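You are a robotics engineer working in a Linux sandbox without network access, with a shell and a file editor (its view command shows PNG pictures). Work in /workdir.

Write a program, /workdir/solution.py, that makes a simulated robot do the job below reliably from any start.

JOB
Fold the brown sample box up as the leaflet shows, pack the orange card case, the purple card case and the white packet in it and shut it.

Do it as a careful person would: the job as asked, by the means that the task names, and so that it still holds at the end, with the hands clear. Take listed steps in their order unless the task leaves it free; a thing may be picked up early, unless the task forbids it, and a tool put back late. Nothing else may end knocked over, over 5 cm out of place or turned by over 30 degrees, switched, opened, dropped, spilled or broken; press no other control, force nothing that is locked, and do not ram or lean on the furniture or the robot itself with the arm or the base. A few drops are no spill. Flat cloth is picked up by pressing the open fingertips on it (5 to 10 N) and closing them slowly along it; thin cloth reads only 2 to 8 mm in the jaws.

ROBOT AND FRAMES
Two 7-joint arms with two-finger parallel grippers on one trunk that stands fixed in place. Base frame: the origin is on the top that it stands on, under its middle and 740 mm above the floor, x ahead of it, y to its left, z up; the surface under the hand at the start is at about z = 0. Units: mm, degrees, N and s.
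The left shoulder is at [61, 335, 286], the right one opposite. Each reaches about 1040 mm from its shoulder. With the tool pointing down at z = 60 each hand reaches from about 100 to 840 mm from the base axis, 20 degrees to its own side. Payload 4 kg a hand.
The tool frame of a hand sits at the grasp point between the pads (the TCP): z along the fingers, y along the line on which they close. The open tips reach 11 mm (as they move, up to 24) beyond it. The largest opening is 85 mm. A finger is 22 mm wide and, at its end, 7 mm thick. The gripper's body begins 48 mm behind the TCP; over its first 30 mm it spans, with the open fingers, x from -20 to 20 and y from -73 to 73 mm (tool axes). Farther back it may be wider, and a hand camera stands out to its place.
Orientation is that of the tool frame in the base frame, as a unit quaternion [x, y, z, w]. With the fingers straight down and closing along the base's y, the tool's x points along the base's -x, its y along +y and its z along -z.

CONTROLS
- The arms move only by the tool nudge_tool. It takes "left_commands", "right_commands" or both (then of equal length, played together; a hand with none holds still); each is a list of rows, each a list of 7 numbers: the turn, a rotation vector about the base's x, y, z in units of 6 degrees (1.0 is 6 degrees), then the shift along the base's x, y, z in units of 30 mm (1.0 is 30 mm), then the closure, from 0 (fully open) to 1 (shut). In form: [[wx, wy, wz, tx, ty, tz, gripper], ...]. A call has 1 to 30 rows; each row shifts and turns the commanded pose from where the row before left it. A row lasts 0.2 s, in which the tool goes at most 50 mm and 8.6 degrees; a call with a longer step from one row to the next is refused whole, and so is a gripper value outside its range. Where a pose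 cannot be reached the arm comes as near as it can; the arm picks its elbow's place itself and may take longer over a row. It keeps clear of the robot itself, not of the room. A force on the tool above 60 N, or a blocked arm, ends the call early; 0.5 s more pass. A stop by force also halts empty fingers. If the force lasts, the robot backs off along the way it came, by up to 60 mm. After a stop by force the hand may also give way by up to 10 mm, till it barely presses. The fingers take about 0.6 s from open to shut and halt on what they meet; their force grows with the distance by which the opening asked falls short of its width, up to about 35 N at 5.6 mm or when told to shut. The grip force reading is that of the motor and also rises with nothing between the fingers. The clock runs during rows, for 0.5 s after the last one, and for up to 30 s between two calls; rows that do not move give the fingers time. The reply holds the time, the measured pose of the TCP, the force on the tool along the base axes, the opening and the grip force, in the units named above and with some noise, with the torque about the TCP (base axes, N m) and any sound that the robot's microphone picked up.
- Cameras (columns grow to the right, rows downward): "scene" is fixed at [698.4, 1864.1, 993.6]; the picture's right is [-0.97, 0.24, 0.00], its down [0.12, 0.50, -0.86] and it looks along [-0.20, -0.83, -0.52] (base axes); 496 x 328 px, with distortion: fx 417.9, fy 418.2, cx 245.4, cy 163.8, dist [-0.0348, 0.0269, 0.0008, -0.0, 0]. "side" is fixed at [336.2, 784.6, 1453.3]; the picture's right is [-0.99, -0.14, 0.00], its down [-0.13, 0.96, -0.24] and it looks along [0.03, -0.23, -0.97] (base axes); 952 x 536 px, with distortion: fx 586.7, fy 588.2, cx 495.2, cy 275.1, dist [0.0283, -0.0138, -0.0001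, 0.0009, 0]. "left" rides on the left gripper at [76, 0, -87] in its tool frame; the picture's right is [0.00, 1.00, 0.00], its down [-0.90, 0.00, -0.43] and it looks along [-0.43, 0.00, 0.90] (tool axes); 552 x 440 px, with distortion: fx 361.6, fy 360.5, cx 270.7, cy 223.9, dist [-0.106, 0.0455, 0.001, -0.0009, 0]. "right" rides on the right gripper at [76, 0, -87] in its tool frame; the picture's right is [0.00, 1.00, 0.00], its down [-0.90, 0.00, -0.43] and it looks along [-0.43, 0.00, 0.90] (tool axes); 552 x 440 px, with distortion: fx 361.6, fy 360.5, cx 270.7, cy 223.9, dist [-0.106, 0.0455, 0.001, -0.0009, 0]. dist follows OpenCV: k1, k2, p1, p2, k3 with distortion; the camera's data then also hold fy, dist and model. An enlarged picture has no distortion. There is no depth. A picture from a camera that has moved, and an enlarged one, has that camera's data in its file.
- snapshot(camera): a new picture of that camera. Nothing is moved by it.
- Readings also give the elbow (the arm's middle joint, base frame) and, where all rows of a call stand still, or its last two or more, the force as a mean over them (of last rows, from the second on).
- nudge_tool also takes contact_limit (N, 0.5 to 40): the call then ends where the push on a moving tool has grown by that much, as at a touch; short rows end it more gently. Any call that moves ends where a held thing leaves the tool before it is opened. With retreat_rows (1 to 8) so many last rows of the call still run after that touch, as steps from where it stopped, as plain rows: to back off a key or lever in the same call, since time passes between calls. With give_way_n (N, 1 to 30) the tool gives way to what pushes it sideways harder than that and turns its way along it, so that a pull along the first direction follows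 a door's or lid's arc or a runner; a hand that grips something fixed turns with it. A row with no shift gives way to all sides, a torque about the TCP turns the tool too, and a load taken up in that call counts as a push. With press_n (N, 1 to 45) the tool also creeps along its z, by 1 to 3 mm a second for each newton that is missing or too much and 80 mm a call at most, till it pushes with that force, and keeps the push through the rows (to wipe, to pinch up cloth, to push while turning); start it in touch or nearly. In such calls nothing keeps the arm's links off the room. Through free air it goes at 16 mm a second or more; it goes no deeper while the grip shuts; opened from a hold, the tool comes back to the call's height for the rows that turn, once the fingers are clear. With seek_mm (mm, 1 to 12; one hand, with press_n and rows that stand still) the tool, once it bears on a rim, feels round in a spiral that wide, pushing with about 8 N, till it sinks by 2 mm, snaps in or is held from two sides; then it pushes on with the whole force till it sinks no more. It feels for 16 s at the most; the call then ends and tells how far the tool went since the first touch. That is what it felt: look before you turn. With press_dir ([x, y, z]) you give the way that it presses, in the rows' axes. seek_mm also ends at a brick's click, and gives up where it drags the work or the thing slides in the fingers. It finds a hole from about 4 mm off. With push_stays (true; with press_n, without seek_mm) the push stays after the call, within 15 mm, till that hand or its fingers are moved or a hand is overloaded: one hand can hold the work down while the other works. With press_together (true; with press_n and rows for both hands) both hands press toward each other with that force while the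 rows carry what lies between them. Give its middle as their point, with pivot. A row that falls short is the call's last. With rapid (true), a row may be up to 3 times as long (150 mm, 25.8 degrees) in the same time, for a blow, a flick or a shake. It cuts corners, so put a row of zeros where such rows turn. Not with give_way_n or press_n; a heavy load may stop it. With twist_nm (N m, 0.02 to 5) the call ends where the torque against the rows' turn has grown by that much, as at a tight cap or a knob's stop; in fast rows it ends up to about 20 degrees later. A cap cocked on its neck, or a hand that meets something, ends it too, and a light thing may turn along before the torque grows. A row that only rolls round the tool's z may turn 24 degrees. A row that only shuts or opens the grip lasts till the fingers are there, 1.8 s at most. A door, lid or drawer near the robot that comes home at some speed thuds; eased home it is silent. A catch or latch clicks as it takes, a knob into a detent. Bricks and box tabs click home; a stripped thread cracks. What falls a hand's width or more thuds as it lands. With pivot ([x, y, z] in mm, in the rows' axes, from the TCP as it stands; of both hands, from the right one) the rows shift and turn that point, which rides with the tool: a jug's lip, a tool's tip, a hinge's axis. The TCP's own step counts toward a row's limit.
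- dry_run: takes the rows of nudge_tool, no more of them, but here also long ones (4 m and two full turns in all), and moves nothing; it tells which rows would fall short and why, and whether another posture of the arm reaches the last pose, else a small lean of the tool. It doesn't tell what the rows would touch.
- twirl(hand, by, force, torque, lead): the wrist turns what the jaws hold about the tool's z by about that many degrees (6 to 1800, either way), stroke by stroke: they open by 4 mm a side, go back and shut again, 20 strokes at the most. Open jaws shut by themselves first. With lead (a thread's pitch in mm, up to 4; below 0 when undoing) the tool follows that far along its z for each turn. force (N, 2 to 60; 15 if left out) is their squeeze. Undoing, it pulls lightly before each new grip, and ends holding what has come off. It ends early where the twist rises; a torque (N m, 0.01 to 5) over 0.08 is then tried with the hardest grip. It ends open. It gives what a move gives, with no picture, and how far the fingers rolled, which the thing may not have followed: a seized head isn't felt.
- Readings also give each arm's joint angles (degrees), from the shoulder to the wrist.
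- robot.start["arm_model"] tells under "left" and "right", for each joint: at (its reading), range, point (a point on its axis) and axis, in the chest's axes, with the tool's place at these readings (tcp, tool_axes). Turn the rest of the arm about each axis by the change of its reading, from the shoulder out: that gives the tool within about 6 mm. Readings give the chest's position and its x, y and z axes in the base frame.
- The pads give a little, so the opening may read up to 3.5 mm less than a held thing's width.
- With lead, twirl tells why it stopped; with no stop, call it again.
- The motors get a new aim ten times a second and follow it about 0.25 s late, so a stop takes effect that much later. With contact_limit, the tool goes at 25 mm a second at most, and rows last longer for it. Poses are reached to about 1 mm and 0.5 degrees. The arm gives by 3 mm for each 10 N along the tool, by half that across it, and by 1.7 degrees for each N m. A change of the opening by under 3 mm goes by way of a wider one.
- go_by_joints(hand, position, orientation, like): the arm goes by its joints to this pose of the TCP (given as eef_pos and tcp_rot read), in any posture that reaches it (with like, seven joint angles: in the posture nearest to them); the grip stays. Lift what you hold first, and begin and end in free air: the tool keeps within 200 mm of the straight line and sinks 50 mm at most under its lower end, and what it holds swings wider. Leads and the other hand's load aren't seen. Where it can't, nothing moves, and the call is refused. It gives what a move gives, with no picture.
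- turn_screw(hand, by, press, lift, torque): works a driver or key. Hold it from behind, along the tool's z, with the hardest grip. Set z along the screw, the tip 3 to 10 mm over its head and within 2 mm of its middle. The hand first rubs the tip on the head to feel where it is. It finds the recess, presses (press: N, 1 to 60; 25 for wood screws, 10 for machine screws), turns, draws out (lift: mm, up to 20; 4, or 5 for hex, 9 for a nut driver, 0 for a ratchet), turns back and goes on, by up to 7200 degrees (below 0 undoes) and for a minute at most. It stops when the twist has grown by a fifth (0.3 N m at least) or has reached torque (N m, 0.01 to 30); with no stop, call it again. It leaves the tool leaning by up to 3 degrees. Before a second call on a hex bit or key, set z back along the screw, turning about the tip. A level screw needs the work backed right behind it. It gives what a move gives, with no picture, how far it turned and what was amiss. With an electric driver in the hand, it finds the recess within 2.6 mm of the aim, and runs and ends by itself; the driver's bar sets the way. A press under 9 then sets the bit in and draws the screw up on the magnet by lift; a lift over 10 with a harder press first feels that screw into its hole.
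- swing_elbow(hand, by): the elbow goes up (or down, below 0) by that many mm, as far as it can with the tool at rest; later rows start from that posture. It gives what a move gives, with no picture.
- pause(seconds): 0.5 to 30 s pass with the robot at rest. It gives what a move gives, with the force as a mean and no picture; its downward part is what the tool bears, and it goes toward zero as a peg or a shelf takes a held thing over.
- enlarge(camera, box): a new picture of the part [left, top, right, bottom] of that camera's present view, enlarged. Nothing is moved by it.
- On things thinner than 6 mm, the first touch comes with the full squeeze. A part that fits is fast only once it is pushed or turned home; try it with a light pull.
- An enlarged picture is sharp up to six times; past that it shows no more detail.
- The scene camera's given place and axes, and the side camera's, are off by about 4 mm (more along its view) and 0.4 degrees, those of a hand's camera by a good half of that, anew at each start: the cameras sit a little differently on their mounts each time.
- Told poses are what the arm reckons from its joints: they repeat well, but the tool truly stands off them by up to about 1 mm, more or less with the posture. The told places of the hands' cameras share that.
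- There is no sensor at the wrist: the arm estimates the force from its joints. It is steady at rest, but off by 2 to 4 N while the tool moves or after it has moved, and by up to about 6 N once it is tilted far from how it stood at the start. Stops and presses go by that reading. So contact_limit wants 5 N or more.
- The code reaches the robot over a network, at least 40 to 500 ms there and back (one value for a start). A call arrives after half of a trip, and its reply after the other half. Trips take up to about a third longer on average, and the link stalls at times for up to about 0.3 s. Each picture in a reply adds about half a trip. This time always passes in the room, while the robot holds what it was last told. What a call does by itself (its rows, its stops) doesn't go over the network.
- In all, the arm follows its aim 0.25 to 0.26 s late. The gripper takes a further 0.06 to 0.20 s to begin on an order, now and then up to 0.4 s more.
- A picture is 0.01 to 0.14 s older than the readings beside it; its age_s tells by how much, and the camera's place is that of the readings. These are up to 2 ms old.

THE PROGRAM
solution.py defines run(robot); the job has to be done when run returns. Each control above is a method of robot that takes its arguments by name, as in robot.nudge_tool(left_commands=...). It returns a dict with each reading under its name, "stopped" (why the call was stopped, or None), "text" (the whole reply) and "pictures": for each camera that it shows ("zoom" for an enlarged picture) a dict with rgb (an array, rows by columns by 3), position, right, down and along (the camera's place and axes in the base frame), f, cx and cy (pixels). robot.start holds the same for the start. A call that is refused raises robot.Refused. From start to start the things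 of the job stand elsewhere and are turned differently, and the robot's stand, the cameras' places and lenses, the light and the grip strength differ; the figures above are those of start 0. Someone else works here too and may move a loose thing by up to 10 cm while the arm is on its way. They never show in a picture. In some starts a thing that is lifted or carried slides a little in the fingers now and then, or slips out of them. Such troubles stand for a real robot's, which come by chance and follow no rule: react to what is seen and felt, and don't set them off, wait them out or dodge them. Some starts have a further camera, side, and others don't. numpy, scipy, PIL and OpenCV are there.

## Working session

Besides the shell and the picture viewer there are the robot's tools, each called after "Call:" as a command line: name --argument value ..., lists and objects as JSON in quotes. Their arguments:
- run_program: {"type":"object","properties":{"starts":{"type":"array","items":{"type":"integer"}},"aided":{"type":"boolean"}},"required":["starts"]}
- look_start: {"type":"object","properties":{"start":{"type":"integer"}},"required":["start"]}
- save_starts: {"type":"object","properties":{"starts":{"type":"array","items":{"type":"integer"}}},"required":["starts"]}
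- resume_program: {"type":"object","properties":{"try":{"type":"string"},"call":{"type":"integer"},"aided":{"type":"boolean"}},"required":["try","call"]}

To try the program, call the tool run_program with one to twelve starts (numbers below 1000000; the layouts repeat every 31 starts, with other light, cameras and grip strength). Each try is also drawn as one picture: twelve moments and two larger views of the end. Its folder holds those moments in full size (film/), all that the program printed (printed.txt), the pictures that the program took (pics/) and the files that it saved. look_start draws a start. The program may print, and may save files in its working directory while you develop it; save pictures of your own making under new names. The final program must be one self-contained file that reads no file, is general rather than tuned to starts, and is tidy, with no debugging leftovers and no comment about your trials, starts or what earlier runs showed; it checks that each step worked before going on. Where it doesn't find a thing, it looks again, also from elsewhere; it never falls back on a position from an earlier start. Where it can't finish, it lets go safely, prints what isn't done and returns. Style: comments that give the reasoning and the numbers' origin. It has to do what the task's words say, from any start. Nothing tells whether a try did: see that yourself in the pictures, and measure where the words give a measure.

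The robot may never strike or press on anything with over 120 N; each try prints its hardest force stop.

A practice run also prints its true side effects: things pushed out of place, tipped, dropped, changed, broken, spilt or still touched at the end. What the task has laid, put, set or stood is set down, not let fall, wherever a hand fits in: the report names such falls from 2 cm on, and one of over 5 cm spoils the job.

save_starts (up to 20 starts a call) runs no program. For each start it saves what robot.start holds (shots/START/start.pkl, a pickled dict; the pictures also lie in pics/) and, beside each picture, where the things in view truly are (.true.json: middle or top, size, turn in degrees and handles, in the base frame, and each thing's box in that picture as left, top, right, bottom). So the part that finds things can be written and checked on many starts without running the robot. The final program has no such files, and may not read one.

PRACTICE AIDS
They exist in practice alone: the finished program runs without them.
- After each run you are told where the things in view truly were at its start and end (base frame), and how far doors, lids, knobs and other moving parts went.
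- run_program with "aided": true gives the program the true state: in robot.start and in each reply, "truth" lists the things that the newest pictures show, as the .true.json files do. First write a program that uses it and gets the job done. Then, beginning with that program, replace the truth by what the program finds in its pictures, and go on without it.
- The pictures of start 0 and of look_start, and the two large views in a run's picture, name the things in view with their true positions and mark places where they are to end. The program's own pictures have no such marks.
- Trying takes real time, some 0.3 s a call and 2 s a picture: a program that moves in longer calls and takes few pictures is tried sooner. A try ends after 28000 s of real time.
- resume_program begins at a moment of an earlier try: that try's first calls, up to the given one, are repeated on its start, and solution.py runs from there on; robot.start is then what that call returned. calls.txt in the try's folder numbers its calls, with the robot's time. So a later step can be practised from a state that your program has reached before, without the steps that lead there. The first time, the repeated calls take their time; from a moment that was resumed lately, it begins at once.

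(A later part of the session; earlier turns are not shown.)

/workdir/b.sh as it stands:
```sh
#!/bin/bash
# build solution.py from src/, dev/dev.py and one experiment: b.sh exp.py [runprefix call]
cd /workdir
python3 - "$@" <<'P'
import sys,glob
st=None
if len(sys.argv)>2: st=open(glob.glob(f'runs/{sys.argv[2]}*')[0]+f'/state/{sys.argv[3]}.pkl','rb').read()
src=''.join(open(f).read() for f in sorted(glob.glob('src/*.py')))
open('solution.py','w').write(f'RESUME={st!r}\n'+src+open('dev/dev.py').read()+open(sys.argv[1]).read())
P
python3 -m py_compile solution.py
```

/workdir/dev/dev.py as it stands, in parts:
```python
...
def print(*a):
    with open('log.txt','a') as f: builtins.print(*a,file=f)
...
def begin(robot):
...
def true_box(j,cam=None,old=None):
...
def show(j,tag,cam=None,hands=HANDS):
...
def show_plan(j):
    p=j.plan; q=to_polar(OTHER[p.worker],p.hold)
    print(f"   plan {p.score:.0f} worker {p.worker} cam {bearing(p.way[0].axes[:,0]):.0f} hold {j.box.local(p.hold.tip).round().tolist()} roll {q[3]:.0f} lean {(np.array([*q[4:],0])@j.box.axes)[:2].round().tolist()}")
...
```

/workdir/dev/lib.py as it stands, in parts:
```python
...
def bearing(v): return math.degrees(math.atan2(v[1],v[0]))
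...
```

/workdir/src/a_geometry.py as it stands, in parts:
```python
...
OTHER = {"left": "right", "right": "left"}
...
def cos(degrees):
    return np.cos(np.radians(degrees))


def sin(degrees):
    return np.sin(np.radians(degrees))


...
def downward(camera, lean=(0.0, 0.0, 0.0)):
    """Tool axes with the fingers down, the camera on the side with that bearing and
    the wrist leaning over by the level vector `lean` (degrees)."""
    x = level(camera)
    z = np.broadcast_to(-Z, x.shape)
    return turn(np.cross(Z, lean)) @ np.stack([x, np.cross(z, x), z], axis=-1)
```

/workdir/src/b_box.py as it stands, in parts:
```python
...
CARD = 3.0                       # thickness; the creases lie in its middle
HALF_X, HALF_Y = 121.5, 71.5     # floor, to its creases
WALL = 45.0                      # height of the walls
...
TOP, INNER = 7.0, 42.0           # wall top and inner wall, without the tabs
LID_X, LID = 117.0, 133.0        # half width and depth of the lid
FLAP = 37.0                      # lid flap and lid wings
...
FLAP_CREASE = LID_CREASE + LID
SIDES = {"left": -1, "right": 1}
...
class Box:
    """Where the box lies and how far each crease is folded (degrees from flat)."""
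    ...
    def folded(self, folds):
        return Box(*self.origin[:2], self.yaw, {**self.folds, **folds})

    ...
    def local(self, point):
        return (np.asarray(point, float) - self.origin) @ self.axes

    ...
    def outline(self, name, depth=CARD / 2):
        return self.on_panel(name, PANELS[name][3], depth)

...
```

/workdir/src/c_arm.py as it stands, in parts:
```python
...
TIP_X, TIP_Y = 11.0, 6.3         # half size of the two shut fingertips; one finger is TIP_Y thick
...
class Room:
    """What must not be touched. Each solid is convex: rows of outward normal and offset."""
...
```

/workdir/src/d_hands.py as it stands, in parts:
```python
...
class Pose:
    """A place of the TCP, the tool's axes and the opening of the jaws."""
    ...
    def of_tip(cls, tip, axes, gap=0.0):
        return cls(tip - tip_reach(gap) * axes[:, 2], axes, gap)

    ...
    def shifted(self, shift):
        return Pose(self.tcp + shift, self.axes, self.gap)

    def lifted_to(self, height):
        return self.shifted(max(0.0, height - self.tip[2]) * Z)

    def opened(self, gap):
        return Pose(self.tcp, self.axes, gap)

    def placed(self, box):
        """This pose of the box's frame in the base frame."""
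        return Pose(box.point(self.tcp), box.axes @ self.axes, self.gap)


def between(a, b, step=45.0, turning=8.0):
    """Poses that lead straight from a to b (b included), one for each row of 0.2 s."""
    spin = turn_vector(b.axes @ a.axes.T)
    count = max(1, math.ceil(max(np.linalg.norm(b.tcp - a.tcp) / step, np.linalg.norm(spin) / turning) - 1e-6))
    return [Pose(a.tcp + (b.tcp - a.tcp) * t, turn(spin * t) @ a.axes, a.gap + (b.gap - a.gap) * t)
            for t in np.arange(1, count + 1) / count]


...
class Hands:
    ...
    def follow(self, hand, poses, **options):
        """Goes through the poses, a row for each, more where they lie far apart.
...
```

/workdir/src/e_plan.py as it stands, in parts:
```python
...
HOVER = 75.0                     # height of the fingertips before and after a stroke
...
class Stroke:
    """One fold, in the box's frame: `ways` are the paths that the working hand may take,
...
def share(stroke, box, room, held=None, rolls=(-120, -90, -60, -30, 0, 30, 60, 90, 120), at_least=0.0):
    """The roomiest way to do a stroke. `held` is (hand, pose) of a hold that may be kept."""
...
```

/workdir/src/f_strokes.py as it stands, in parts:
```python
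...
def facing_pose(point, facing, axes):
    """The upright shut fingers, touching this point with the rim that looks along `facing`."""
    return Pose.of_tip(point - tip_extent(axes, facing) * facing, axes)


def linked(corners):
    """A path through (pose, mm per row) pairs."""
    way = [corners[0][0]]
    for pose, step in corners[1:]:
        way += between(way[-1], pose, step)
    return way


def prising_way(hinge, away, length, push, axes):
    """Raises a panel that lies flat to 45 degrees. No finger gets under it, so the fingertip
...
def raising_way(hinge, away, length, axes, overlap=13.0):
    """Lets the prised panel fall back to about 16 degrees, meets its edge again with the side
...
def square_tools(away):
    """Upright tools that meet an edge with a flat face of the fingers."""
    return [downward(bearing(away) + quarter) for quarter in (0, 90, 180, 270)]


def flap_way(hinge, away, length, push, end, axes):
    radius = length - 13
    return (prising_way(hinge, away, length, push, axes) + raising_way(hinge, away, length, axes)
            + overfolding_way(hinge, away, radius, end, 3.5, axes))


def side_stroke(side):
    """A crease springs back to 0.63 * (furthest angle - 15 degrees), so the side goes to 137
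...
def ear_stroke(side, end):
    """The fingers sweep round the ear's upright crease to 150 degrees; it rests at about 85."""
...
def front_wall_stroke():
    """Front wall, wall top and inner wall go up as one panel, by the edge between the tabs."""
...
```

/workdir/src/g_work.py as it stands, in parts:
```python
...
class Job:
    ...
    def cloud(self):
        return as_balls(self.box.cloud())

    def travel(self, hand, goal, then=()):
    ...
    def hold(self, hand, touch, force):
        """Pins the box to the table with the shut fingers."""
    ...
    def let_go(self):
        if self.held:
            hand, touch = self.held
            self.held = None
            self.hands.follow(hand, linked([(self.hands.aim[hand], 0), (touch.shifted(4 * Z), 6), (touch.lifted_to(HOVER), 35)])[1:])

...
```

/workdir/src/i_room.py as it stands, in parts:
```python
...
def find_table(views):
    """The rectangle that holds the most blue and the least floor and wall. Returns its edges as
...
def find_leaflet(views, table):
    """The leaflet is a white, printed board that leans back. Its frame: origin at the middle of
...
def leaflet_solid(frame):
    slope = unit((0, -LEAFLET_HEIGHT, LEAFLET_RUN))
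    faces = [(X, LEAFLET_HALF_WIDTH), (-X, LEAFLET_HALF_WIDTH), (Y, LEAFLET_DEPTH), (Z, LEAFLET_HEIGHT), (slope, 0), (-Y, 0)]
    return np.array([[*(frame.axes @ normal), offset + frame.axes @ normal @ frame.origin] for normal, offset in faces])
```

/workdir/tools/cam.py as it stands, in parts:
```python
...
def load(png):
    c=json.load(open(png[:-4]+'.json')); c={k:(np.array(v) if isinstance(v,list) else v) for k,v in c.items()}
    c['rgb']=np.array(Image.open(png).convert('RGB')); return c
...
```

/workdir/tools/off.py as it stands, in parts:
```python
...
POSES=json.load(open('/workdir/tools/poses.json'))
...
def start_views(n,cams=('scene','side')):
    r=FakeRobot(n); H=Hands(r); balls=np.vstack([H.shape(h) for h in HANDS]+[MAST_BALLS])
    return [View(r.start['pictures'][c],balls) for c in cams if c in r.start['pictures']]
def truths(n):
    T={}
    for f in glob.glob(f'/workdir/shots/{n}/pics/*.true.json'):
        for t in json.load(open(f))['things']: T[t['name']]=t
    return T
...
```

View /workdir/tmp/leaflet.png

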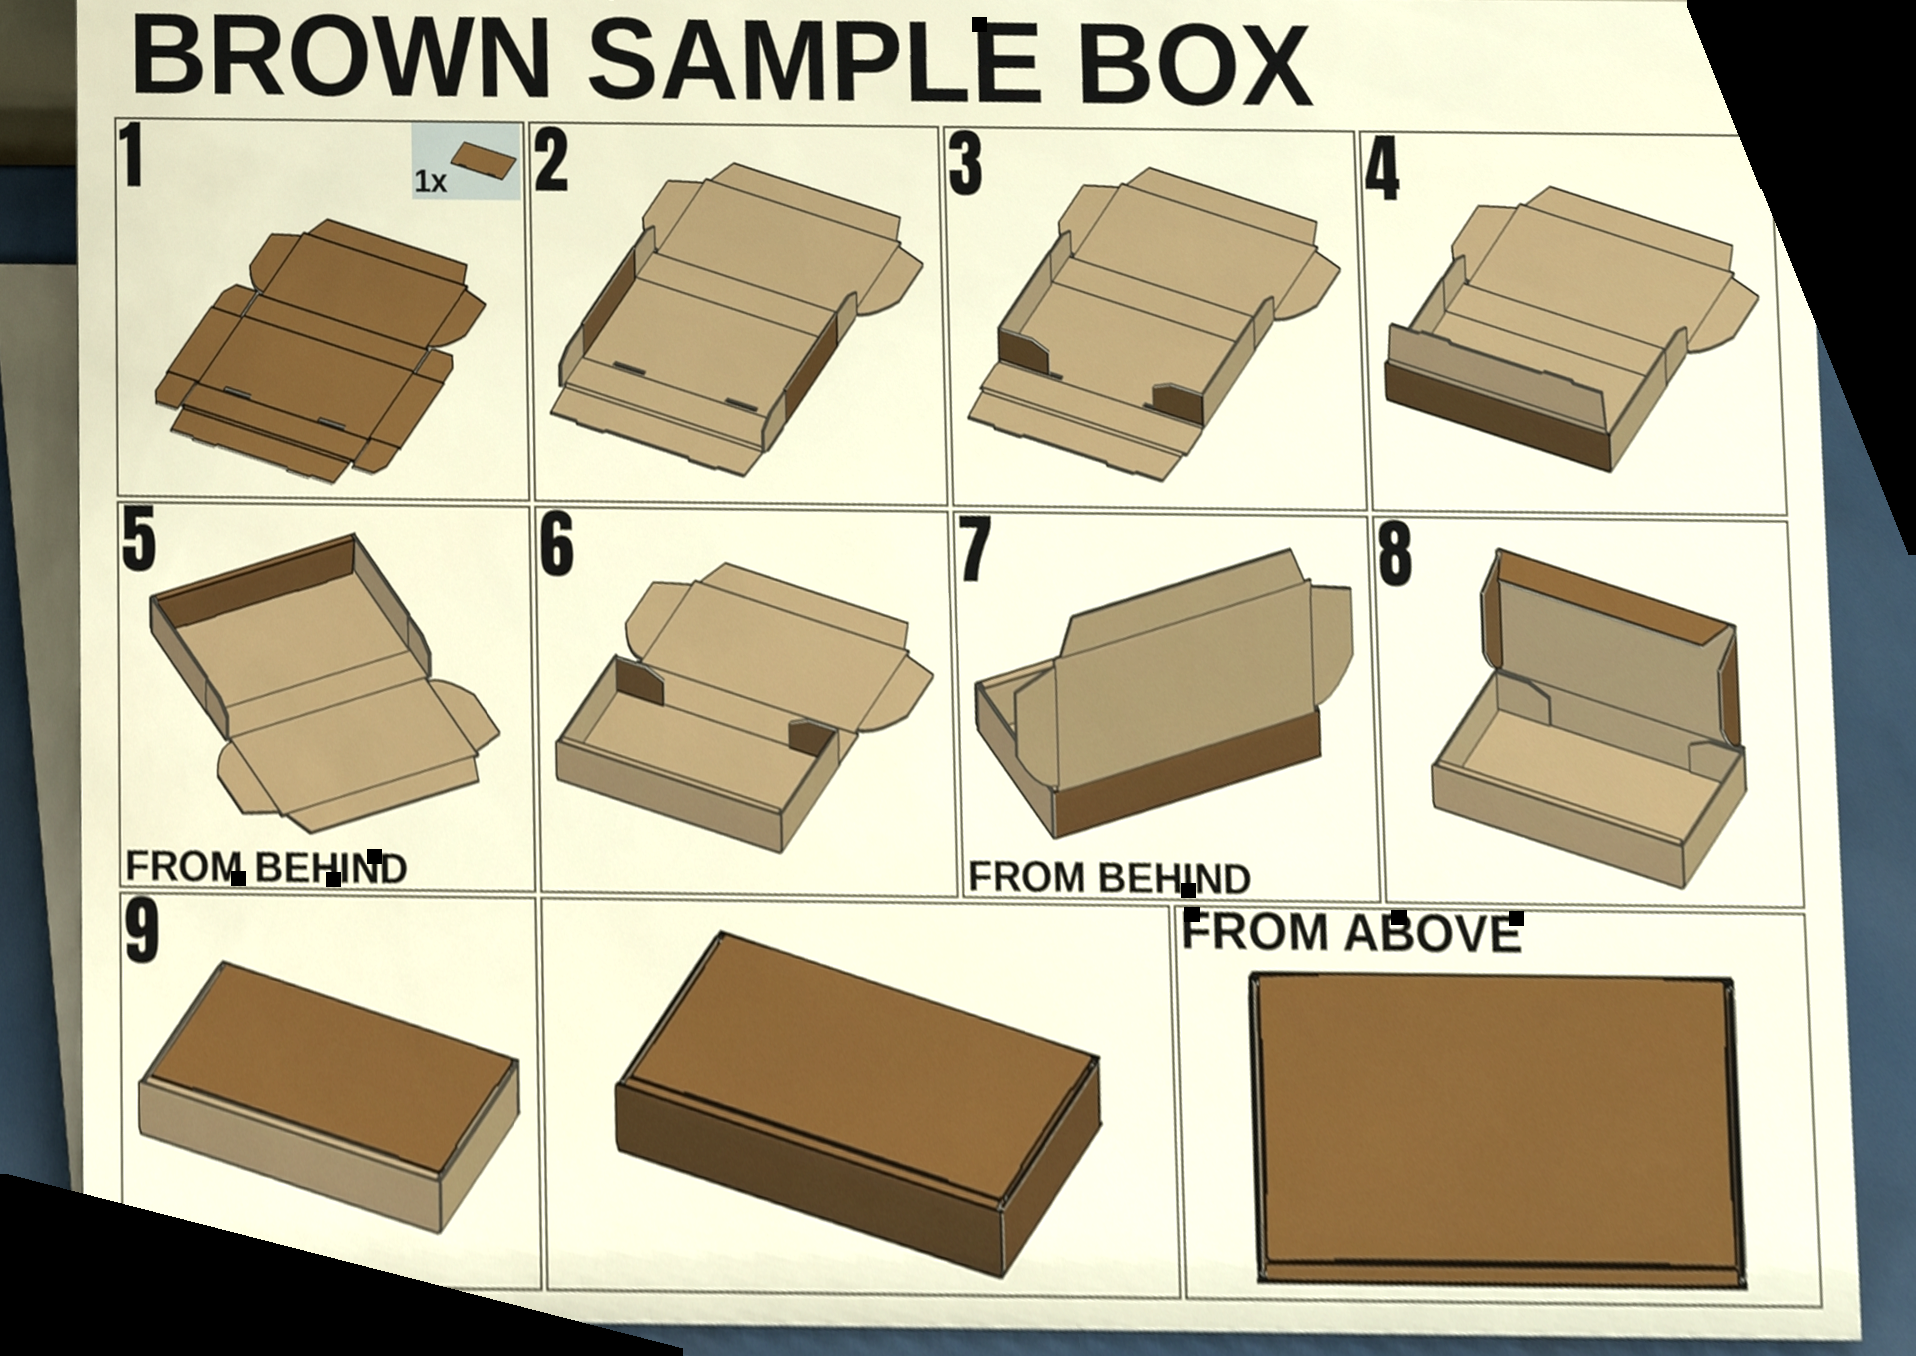

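View /workdir/tmp/tops.png

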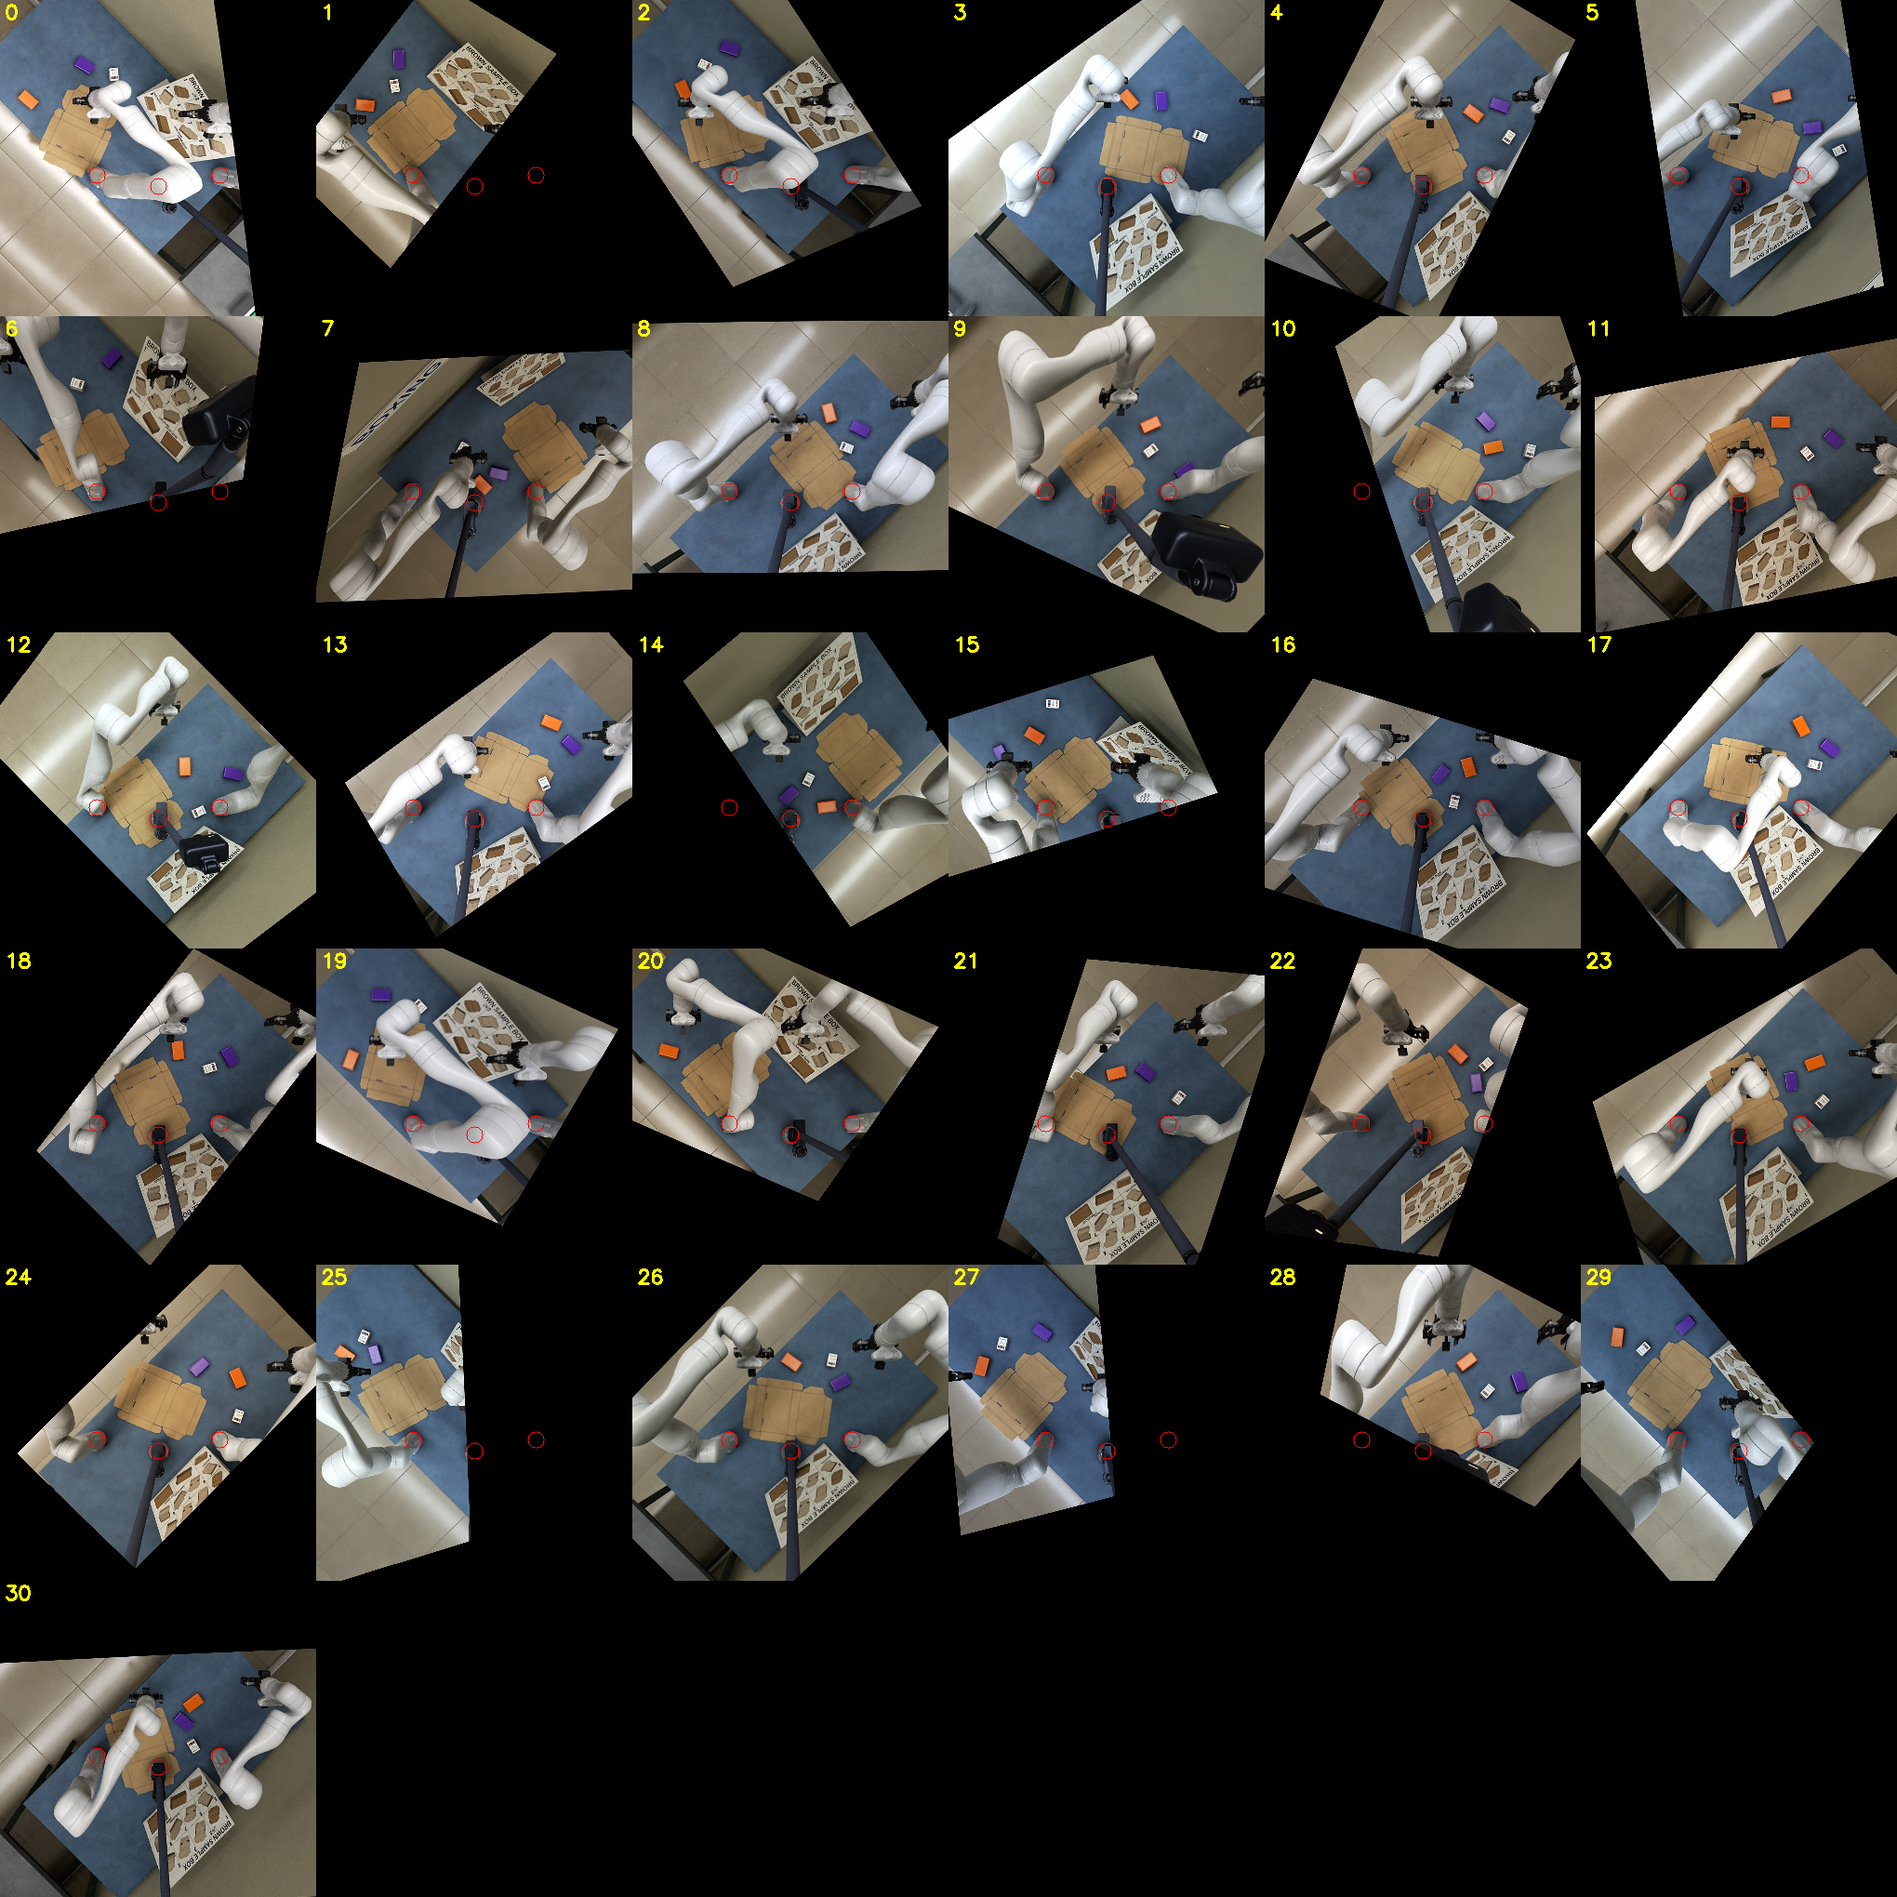

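```bash
cd /workdir && cat >> src/f_strokes.py <<'E'


def rolling_way(x, axes):
    """Open jaws roll the inner wall over the ears. The inner finger first pushes the panel up and
    over with its back, then presses it down while the outer one backs the front wall, and last
    the jaws shut on the double wall, which takes the tabs into their slots."""
    def of_inner_pad(y, z, gap):
        return Pose.of_tip(np.array([x, y - gap / 2, z]), axes, gap)

    def raising(angle):
        return of_inner_pad(-HALF_Y + 80 * cos(180 - angle) - 2 - TIP_Y, 80 * sin(angle), 50)

    def rolling(angle):
        radius = 34 + TIP_Y * min(1.0, angle / 90) * (angle <= 90)
        y = -HALF_Y + TOP / 2 + radius * sin(angle) - 5 * cos(angle) - TIP_Y * (angle <= 90)
        z = WALL + CARD / 2 + radius * cos(angle) + np.interp(angle, (0, 90, 180), (0, 1, 0))
        outer = -HALF_Y - CARD / 2 - np.interp(angle, (90, 110, 140), (5, 3, 0))
        return of_inner_pad(y, z, 50 if angle < 70 else max(y - outer, 45 * (angle <= 90)))

    start = raising(20).shifted(-28 * Y)
    way = linked([(start.lifted_to(HOVER + 20), 0), (start, 25), (raising(30), 10)])
    way += [raising(angle) for angle in range(38, 91, 8)] + [rolling(angle) for angle in range(0, 181, 8)]
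    shut = Pose(rolling(180).tcp, axes, 0)
    return way + [shut] * 4 + [shut.opened(30)] * 2 + between(shut.opened(30), shut.opened(30).lifted_to(HOVER), 30)


def roll_stroke():
    ways = [rolling_way(x, downward(camera)) for x in (-25, 0, 25) for camera in (0, 180)]
    holds = [(x, y, CARD) for x in (-60, -30, 0, 30, 60) for y in (15, 35)]
    return Stroke("inner wall", ways, holds, [{"front wall": 90}])


def back_wall_stroke():
    length = WALL + LID + FLAP
    ways = []
    for x in (-40, 0, 40):
        for axes in square_tools(Y):
            hinge = np.array([x, HALF_Y, 0])
            way = prising_way(hinge, Y, length, 7, axes) + raising_way(hinge, Y, length, axes)
            ways.append(way + [way[-1]] * 2 + way[-2:-8:-1])
    holds = [(x, y, CARD) for x in (-35, 0, 35) for y in (-25, 0)]
    return Stroke("back wall", ways, holds, [{"back wall": 90}])


def wing_stroke(side):
    s = SIDES[side]
    ways = [flap_way(np.array([s * LID_X, 197, 0]), s * X, FLAP, 15, 170, axes) for axes in square_tools(s * X)]
    holds = [(s * x, y, CARD) for x in (-55, -20, 15) for y in (170, 195, 220)]
    return Stroke(side + " lid wing", ways, holds, [{side + " lid wing": 90}])


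def flap_stroke():
    ways = [flap_way(np.array([x, FLAP_CREASE, 0]), Y, FLAP, 20, 176, axes) for x in (-30, 0, 30) for axes in square_tools(Y)]
    holds = [(x, y, CARD) for x in (-50, -25, 0, 25, 50) for y in (135, 160)]
    return Stroke("lid flap", ways, holds, [{"lid flap": 90}])


def closing_stroke():
    ways = []
    for axes in square_tools(Y):
        way = raising_way(np.array([0, HALF_Y, 0]), Y, WALL + LID, axes)
        way += [facing_pose(np.array([0, HALF_Y - 115 * cos(a), WALL + 115 * sin(a) + 3]), -Y, axes) for a in range(90, -1, -8)]
        ways.append(way)
    holds = [(x, -68, WALL + CARD) for x in (-100, -60, 60, 100)]
    return Stroke("lid", ways, holds, [{"back wall": 90}], press=10)
E
cat > tmp/rooms.py <<'E'
import sys; sys.path.insert(0,'/workdir/tools')
from off import *
R={}
for n in range(31):
    V=start_views(n); T=find_table(V); F,q=find_leaflet(V,T)
    wall=max(T[:2],key=lambda e:e[:3]@F.axes[:,1])
    it={k:(t['centre'][:2],t['yaw']) for k,t in truths(n).items() if any(w in k for w in('case','packet'))}
    R[n]=(T,wall,leaflet_solid(F),(*F.origin[:2],F.yaw),it)
    print(n,POSES[str(n)],T[:,3].round(),bearing(T[:,:3]).round(),np.round(R[n][3]))
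pickle.dump(R,open('/workdir/tmp/rooms.pkl','wb'))
E
python3 tmp/rooms.py
```

```text
0 [245.59343600119948, 448.1205108938779, -114.77071536674868] [ 272.  480. 1152.  264.] [ 135.  -45.   45. -135.] [ 297.   -6. -147.]
1 [266.6911300885569, 383.7366862152165, -138.63536160268532] [ 272.  472. 1168.  208.] [ 135.  -45.   45. -135.] [ 466.  117. -133.]
2 [280.7365340053534, 406.50575755453275, -165.29987175194393] [ 272.  472. 1152.  248.] [ 135.  -45.   45. -135.] [ 334.   23. -138.]
3 [197.5746512767567, -138.95678962846318, 168.04694232705586] [328. 416. 496. 904.] [  45. -135.  135.  -45.] [-171.  -69. -234.]
4 [247.26422906430426, 4.792128466759468, 116.34027775538748] [320. 424. 496. 904.] [  45. -135.  135.  -45.] [-174.  -97. -224.]
5 [264.16393002524205, -9.0579362790392, 161.03034270802905] [336. 432. 488. 912.] [  45. -135.  135.  -45.] [-106. -137. -236.]
6 [263.85074244146324, 451.4685587493846, -152.53133312371415] [ 288.  464. 1160.  240.] [ 135.  -45.   45. -135.] [ 369.   49. -136.]
7 [259.19929490784875, -410.78937670788383, -54.01502241049969] [ 480.  288.  256. 1144.] [  44. -136.  134.  -46.] [ 643. -305.  -55.]
8 [239.98272567923374, -84.71180248195017, 129.70193264321168] [328. 424. 600. 800.] [  45. -135.  135.  -45.] [-180.  -86. -232.]
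9 [213.55972728122666, 57.245227312840704, 127.62957363878753] [328. 416. 600. 800.] [  44. -136.  134.  -46.] [-189.  -91. -224.]
10 [233.81313158340137, -34.94750114461957, 150.3606992514687] [328. 432. 560. 896.] [  45. -135.  135.  -45.] [-169.  -91. -230.]
11 [267.2051827031293, -4.015850556204587, 113.1927599489822] [320. 432. 504. 896.] [  45. -135.  135.  -45.] [-155. -128. -231.]
12 [131.41491020456192, 122.06586074461535, 123.79568783253085] [328. 424. 704. 704.] [  45. -135.  135.  -45.] [-180.  -94. -226.]
13 [273.94975178459777, -119.8283249711591, 155.59188935469277] [344. 416. 512. 904.] [  45. -135.  135.  -45.] [-134.  -62. -238.]
14 [294.57638631022024, -395.43411125732774, -48.70642420551861] [ 472.  280.  248. 1144.] [  45. -135.  135.  -45.] [ 594. -234.  -45.]
15 [179.52837665211158, 248.63309773015558, -139.60570924757405] [ 280.  472. 1056.  360.] [ 135.  -45.   45. -135.] [ 277.  -89. -136.]
16 [139.06991129816566, 143.96031769880173, 127.95253382161114] [336. 424. 688. 712.] [  45. -135.  135.  -45.] [-151. -120. -232.]
17 [257.116811394783, 13.983531578292162, 167.70361252608768] [424. 328. 504. 904.] [  45. -135.  135.  -45.] [ -68.  -71. -224.]
18 [217.0207291713695, 59.844379476676465, 115.74055215481843] [384. 360. 552. 848.] [  44. -136.  134.  -46.] [-109.  -57. -239.]
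19 [340.49262075649654, 428.1228970167518, -103.49294334982842] [ 280.  472. 1152.  248.] [ 135.  -45.   45. -135.] [ 446.  103. -141.]
20 [293.0010378484635, 391.61911603209927, -141.14036474510675] [ 280.  472. 1144.  256.] [ 135.  -45.   45. -135.] [ 440.   54. -136.]
21 [146.6296751024347, 140.94967759784976, 150.01219471440805] [320. 432. 704. 712.] [  45. -135.  135.  -45.] [-308.   51. -234.]
22 [234.85800214367677, -9.817904271990319, 116.78448981509274] [328. 432. 616. 808.] [  45. -135.  135.  -45.] [-203.  -54. -231.]
23 [250.63614170696553, -14.72139224478114, 117.46789430030242] [336. 424. 608. 808.] [  45. -135.  135.  -45.] [-194.  -57. -227.]
24 [282.8007926742184, 49.96172076995086, 157.29250758532805] [376. 368. 552. 856.] [  45. -135.  135.  -45.] [-114. -103. -224.]
25 [281.3054667834765, 428.4601992257249, -151.8145530272536] [ 272.  480. 1144.  272.] [ 135.  -45.   45. -135.] [ 386.   49. -139.]
26 [217.95184268885026, 76.98123385041175, 171.69287541909102] [432. 320. 600. 800.] [  45. -135.  135.  -45.] [-100.  -23. -232.]
27 [256.6517992933571, 483.04501952079005, -132.31050816019584] [ 272.  488. 1144.  296.] [ 136.  -44.   46. -134.] [ 397.   73. -142.]
28 [239.1318594345971, -81.10762682668833, 116.9794528112179] [328. 424. 472. 904.] [  45. -135.  135.  -45.] [-128. -143. -230.]
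29 [309.18052617677256, 396.45273854902416, -128.1856838575373] [ 272.  480. 1160.  248.] [ 135.  -45.   45. -135.] [ 348.   20. -139.]
30 [159.81219131076023, 95.63411335890338, 107.256887971255] [384. 368. 664. 744.] [  45. -135.  135.  -45.] [-155.  -74. -226.]
```

```bash
cd /workdir && cat > tmp/t3.py <<'E'
import sys; sys.path.insert(0,'/workdir/tools')
from off import *
R=pickle.load(open('/workdir/tmp/rooms.pkl','rb'))
def room_of(n):
    T,wall,leaf,_,it=R[n]
    return Room(T,[np.array([[*-wall[:3],-wall[3]]]),leaf])
S={'left side':80,'right side':80}; E={**S,'left front ear':80,'right front ear':80}
TR={'left side':90,'right side':90,'left front ear':90,'right front ear':90,'front wall':90,'wall top':90,'inner wall':90}
TR2={**TR,'left back ear':85,'right back ear':85}
SEQ=[(closing_stroke(),{**TR2,'left lid wing':90,'right lid wing':90,'lid flap':90}),(back_wall_stroke(),TR2),(roll_stroke(),E),(flap_stroke(),{**TR2,'left lid wing':90,'right lid wing':90}),(wing_stroke('left'),TR2),(wing_stroke('right'),TR2),
 (front_wall_stroke(),E),(side_stroke('left'),{}),(side_stroke('right'),{}),(ear_stroke('left','front'),S),(ear_stroke('right','front'),S),(ear_stroke('left','back'),TR),(ear_stroke('right','back'),TR)]
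def fits(B,room):
    P=np.vstack([B.outline(k) for k in('floor','lid')]); C=B.cloud()
    if (P@room.table[:,:3].T-room.table[:,3]).max()>-5 or (C@room.table[:,:3].T-room.table[:,3]).max()>15: return False
    if min(np.linalg.norm(C[:,:2]-q,axis=1).min() for q in[(60,330),(60,-330),(10,0)])<70: return False
    return all((C@s[:,:3].T-s[:,3]).max(1).min()>25 for s in room.solids)
if __name__=='__main__':
  for n in map(int,sys.argv[1:]):
    room=room_of(n); res=[]; t=time.time(); cnt=0
    for x in range(100,700,40):
        for y in range(-560,561,40):
            for yaw in range(-180,180,15):
                B=Box(x,y,yaw)
                if abs(y)>380 or not fits(B,room): continue
                cnt+=1; sc=[]
                for k,f in SEQ:
                    s=share(k,B.folded(f),room); sc.append(s.score if s.worker else -1)
                    if sc.count(-1)>1: break
                if len(sc)==len(SEQ): res.append((sorted(sc)[0],sorted(sc)[1],x,y,yaw,np.round(sc).astype(int).tolist()))
    res.sort(reverse=True); print('layout',n,np.round(POSES[str(n)]),cnt,'fit',len(res),'%.0fs'%(time.time()-t))
    for r in res[:8]: print('  ',r[2:])
E
export OMP_NUM_THREADS=1; (timeout 550 python3 tmp/t3.py 4 0 7 > tmp/o1 &  timeout 550 python3 tmp/t3.py 26 1 15 > tmp/o2; wait); cat tmp/o1 tmp/o2
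```

```text
layout 4 [247.   5. 116.] 342 fit 120 74s
   (500, -280, -135, [29, 30, 31, 26, 17, 25, 33, 32, 12, 35, 18, 32, 32])
   (420, -200, -135, [30, 30, 31, 32, 29, 29, 32, 35, 12, 33, 26, 34, 23])
   (420, -200, 45, [30, 30, 31, 32, 22, 32, 34, 12, 35, 23, 35, 11, 32])
   (500, -320, -180, [30, 30, 27, 26, 23, 9, 31, 32, 9, 32, 34, 31, 9])
   (460, -280, -165, [30, 31, 31, 29, 27, 15, 34, 35, 6, 35, 35, 32, 7])
   (500, -280, 135, [10, 12, 30, 4, 32, 25, 32, 34, 35, 35, 35, 34, 35])
   (380, -240, -135, [29, 31, 31, 32, 29, 29, 32, 35, 1, 32, 8, 34, 4])
   (460, -320, -135, [29, 29, 25, 26, 13, 20, 33, 32, 1, 35, 3, 32, 32])
layout 0 [ 246.  448. -115.] 252 fit 25 26s
   (460, 320, -90, [29, 17, 10, 17, 16, 7, 25, 32, 27, 7, 33, 31, 27])
   (580, 320, 60, [23, 12, 13, 10, 20, 32, 25, 16, 29, 23, 26, 2, 26])
   (500, 320, 0, [30, 27, 1, 18, 9, 21, 21, 9, 29, 23, 31, 9, 29])
   (420, 320, -30, [30, 30, 27, 21, 15, 19, 32, -1, 32, 18, 30, 17, 32])
   (380, 320, -75, [29, 31, 27, 27, 23, 22, 32, 12, 31, -1, 32, 31, 32])
   (580, 320, 45, [31, 21, 15, 26, -1, 29, 24, 16, 29, 17, 19, 11, 25])
   (380, 360, -75, [29, 31, 12, 27, 20, 10, 26, 23, 31, -1, 32, 31, 29])
   (420, 320, -90, [29, 32, 10, 29, 25, 17, 19, 32, 34, -1, 35, 31, 28])
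layout 7 [ 259. -411.  -54.] 152 fit 46 54s
   (260, -80, 0, [28, 20, 14, 25, 32, 34, 21, 28, 34, 27, 32, 17, 34])
   (300, 0, -180, [28, 18, 21, 8, 35, 28, 25, 34, 17, 31, 35, 35, 35])
   (300, -80, 0, [28, 17, 16, 24, 35, 8, 21, 35, 19, 26, 35, 26, 34])
   (260, 0, -165, [31, 26, 18, 11, 29, 11, 23, 34, 7, 31, 20, 34, 29])
   (300, 0, -165, [27, 24, 15, 27, 7, 20, 17, 34, 25, 23, 35, 32, 29])
   (300, -120, -15, [30, 21, 6, 24, 35, 32, 6, 33, 34, 28, 22, 25, 34])
   (300, -40, -180, [28, 6, 28, 9, 35, 10, 29, 34, 25, 33, 35, 34, 29])
   (260, -120, 0, [28, 23, 5, 29, 27, 34, 14, 32, 34, 6, 29, 15, 34])
layout 26 [218.  77. 172.] 861 fit 504 331s
   (460, -120, 165, [29, 31, 32, 32, 35, 29, 35, 34, 34, 35, 35, 34, 31])
   (540, -200, 150, [31, 31, 32, 31, 32, 28, 35, 34, 35, 32, 35, 34, 31])
   (420, -80, -180, [30, 31, 32, 32, 35, 27, 34, 35, 35, 34, 35, 34, 29])
   (460, -160, 165, [30, 31, 32, 34, 32, 26, 35, 34, 34, 35, 35, 34, 28])
   (500, -200, 150, [26, 29, 32, 25, 32, 31, 35, 34, 34, 35, 35, 34, 32])
   (380, -40, -180, [24, 30, 32, 26, 35, 29, 34, 34, 35, 35, 32, 35, 32])
   (540, -160, 45, [23, 32, 31, 33, 28, 34, 34, 29, 29, 35, 31, 29, 35])
   (500, -160, -150, [30, 30, 31, 29, 28, 29, 34, 32, 23, 35, 35, 32, 34])
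layout 1 [ 267.  384. -139.] 29 fit 1 14s
   (380, 360, -60, [30, 30, 25, 29, 27, 4, 31, 0, 32, -1, 32, 28, 31])
layout 15 [ 180.  249. -140.] 431 fit 82 57s
   (540, 280, 0, [30, 30, 29, 26, 13, 27, 34, 24, 32, 34, 31, 20, 32])
   (500, 280, -45, [29, 30, 31, 26, 25, 17, 33, 12, 31, 18, 35, 32, 32])
   (500, 280, -15, [30, 31, 24, 26, 25, 27, 31, 11, 32, 35, 32, 23, 32])
   (540, 280, 45, [26, 26, 10, 21, 14, 32, 31, 35, 31, 31, 32, 27, 32])
   (580, 280, 0, [30, 31, 25, 27, 10, 12, 28, 17, 19, 34, 20, 28, 32])
   (580, 320, 60, [23, 13, 9, 10, 20, 32, 28, 27, 31, 27, 31, 11, 32])
   (500, 320, 0, [30, 30, 27, 26, 9, 23, 31, 9, 32, 34, 32, 9, 31])
   (460, 320, -90, [29, 17, 10, 17, 29, 24, 25, 32, 34, 7, 35, 31, 28])
```

```bash
cd /workdir && cat > tmp/t4.py <<'E'
from t3 import *
print([k.name for k,f in SEQ])
for n in range(31):
    room=room_of(n); B=Box(*POSES[str(n)]); C=B.cloud()
    print(n,[int(s.score) if s.worker else -1 for k,f in SEQ for s in[share(k,B.folded(f),room)]],'over %.0f'%(C@room.table[:,:3].T-room.table[:,3]).max())
E
cd tmp && python3 t4.py; cd ..; ls runs | tail -8; cat runs/021*26*/log.txt; cat runs/021*26*/calls.txt | head -50
```

```text
['lid', 'back wall', 'inner wall', 'lid flap', 'left lid wing', 'right lid wing', 'front wall', 'left side', 'right side', 'left front ear', 'right front ear', 'left back ear', 'right back ear']
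0 [-1, 15, -1, 31, 31, 30, -1, 31, 10, -1, -1, 10, 25] over 67
1 [-1, 18, -1, 20, 34, 33, -1, 33, -1, -1, -1, 9, 31] over -15
2 [-1, 7, -1, 31, 34, 31, 14, 32, -1, 14, -1, 7, 18] over 19
3 [-1, -1, 27, -1, -1, -1, 31, 31, 31, 31, -1, 18, 8] over -84
4 [21, 29, 30, 30, 5, -1, 34, 30, 2, 34, 29, 24, 23] over 53
5 [0, -1, 30, -1, 26, 30, 31, 34, 14, 34, 27, 32, 18] over 44
6 [2, 4, -1, 33, 34, 31, 14, 32, -1, 12, -1, 9, 21] over 38
7 [-1, 11, -1, 32, 33, 33, -1, 5, 31, -1, -1, 31, 11] over -6
8 [-1, 3, 30, -1, 3, -1, 34, 31, 31, 32, 29, 13, -1] over -42
9 [13, 22, 28, 30, 2, -1, 34, 32, 4, 34, 11, 29, 21] over 43
10 [-1, -1, 30, -1, 21, 28, 32, 34, 7, 34, 26, 29, -1] over 3
11 [23, 28, 30, 31, 4, -1, 34, 29, 7, 34, 29, 23, 31] over 63
12 [-1, -1, 19, -1, -1, -1, 29, 32, -1, 29, -1, 5, 31] over 37
13 [-1, -1, 31, -1, -1, -1, 32, 34, 19, 34, 20, 16, 31] over -39
14 [5, 6, -1, 16, 33, 33, -1, 25, 31, -1, -1, 31, 25] over -35
15 [9, 0, -1, 3, 33, 28, -1, -1, 28, -1, -1, 8, 29] over -56
16 [-1, -1, 14, -1, 2, -1, 26, 30, -1, 28, -1, 4, 31] over 43
17 [18, -1, 27, 3, 28, 12, 29, 34, 9, 34, 28, 32, 16] over -30
18 [-1, 4, 28, -1, -1, 4, 34, 32, -1, 34, 25, 21, 30] over 7
19 [26, 27, -1, 29, 28, 17, -1, 31, 32, -1, 11, 32, 6] over -16
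20 [2, 19, -1, 30, 34, 33, -1, 34, -1, 2, -1, 23, 31] over -33
21 [-1, 24, 18, 19, -1, -1, 25, 30, 11, 32, -1, 16, 21] over 74
22 [29, 29, 31, 28, 2, -1, 34, 31, 11, 34, 29, 25, 7] over 25
23 [28, 31, 31, 30, 7, -1, 34, 29, 14, 34, 29, 25, 14] over 24
24 [14, -1, 30, 1, 31, 1, 29, 34, 34, 34, -1, 31, 10] over 57
25 [-1, 9, -1, 33, 34, 34, 7, 32, -1, 14, -1, 15, 30] over 25
26 [21, 10, 24, 12, 31, 24, 21, 34, 31, 31, 14, 34, -1] over -21
27 [5, 5, -1, 31, 31, 33, 3, 29, -1, 12, -1, 20, 3] over 53
28 [27, 24, 31, 19, -1, -1, 34, 29, 28, 32, 29, 13, -1] over -23
29 [9, 24, -1, 30, 33, 33, -1, 31, 30, 0, -1, 32, 31] over -32
30 [-1, -1, 15, -1, -1, -1, 30, 32, -1, 31, 21, 1, 20] over -2
017_start24
017_start7
018_start24
019_start26
019_start28
020_start28
021_start26
021_start28
   plan 34 worker left cam -180 hold [55.0, -25.0, 3.0] roll -5 lean [0.0, 0.0]
[10] left side None t=29 box [216.0, 78.4] y171.2 LS=65 | l [-147.2, -0.5, 74.8] f[-1, 1, 1] | r [57.0, -27.2, 3.1] f[3, 8, 27]
   plan 32 worker right cam -90 hold [-20.0, -25.0, 6.0] roll -3 lean [-10.0, 10.0]
[19] right side None t=51 box [219.6, 76.6] y171.3 LS=65 RS=66 | l [-23.9, -23.4, 5.3] f[1, -5, 30] | r [142.4, -0.5, 74.4] f[1, 0, 0]
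   TEXT 21 the right forearm leant on something, up to 21 N
   TEXT 21 stopped in row 10 (right hand): the arm was blocked (forearm on something outside); the commanded pose is now the measured one
   TEXT 22 the right forearm leant on something, up to 14 N
   plan 32 worker right cam -135 hold [0.0, 35.0, 5.0] roll -1 lean [11.0, 8.0]
[29] left front ear None t=76 box [219.0, 76.8] y171.2 LS=55 RS=66 LFE=77 | l [0.0, 35.6, 3.5] f[-2, -2, 14] | r [-97.6, -96.7, 75.4] f[0, 0, 1]
   plan 11 worker right cam -135 hold [-70.0, -25.0, 9.0] roll -99 lean [-0.0, -28.0]
[38] right front ear None t=98 box [297.2, 33.8] y170.8 LS=55 RS=46 LFE=76 RFE=-2 | l [-73.8, -25.9, 7.1] f[-2, 2, 16] | r [94.4, -94.6, 75.4] f[0, 1, 0]
   plan 29 worker right cam -90 hold [35.0, 35.0, 9.0] roll 6 lean [28.0, 0.0]
[47] front wall None t=127 box [295.2, 32.8] y170.6 LS=55 RS=46 LFE=82 RFE=-2 FW=74 WT=29 IW=9 | l [36.5, 37.4, 6.9] f[-1, 0, 30] | r [-0.8, -82.3, 83.1] f[-1, -2, 4]
1 0.1 s snapshot
2 4.5 s nudge_tool
3 9.1 s nudge_tool
4 12.6 s nudge_tool
5 14.9 s nudge_tool
6 17.7 s nudge_tool
7 18.5 s nudge_tool
8 25.2 s nudge_tool
9 29.4 s nudge_tool
10 29.6 s snapshot
11 31.5 s nudge_tool
12 33.4 s nudge_tool
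13 35.4 s nudge_tool
14 37.7 s nudge_tool
15 39.4 s nudge_tool
16 40.2 s nudge_tool
17 46.9 s nudge_tool
18 51.1 s nudge_tool
19 51.3 s snapshot
20 53.1 s nudge_tool
21 55.9 s nudge_tool
22 59.9 s nudge_tool
23 61.1 s nudge_tool
24 63.0 s nudge_tool
25 66.6 s nudge_tool
26 67.4 s nudge_tool
27 74.8 s nudge_tool
28 75.7 s nudge_tool
29 75.8 s snapshot
30 77.5 s nudge_tool
31 80.0 s nudge_tool
32 83.4 s nudge_tool
33 85.5 s nudge_tool
34 89.9 s nudge_tool
35 90.7 s nudge_tool
36 97.3 s nudge_tool
37 98.2 s nudge_tool
38 98.4 s snapshot
39 100.9 s nudge_tool
40 106.2 s nudge_tool
41 110.1 s nudge_tool
42 114.0 s nudge_tool
43 117.4 s nudge_tool
44 118.3 s nudge_tool
45 125.0 s nudge_tool
46 127.2 s nudge_tool
47 127.4 s snapshot
```

```bash
cd /workdir && cat > dev/e12.py <<'E'
def run(robot):
    j=begin(robot); j.box=true_box(j,'side',j.box); show(j,'begin')
    k=ear_stroke('right','front')
    plan=share(k,j.box,j.room,j.held); j.plan=plan; show_plan(j)
    way=[p.placed(j.box) for p in plan.way]
    j.let_go(); show(j,'let go')
    j.hold(OTHER[plan.worker],plan.hold,k.press); show(j,'held'); j.travel(plan.worker,way[0]); show(j,'there')
    for i in range(1,len(way),3):
        r=j.hands.follow(plan.worker,way[i:i+3]); show(j,f"{i+3} aim {j.box.local(way[i:i+3][-1].tip).round(1).tolist()} {r or ''}",hands=[plan.worker])
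E
./b.sh dev/e12.py 021_start26 29; ls runs/021_start26 runs/021_start26/film
```

```text
runs/021_start26:
calls.txt
film
film.png
log.txt
pics
printed.txt
solution.py
state

runs/021_start26/film:
00_0s.png
01_15s.png
02_25s.png
03_38s.png
04_53s.png
05_60s.png
06_75s.png
07_80s.png
08_91s.png
09_106s.png
10_114s.png
11_128s.png
```

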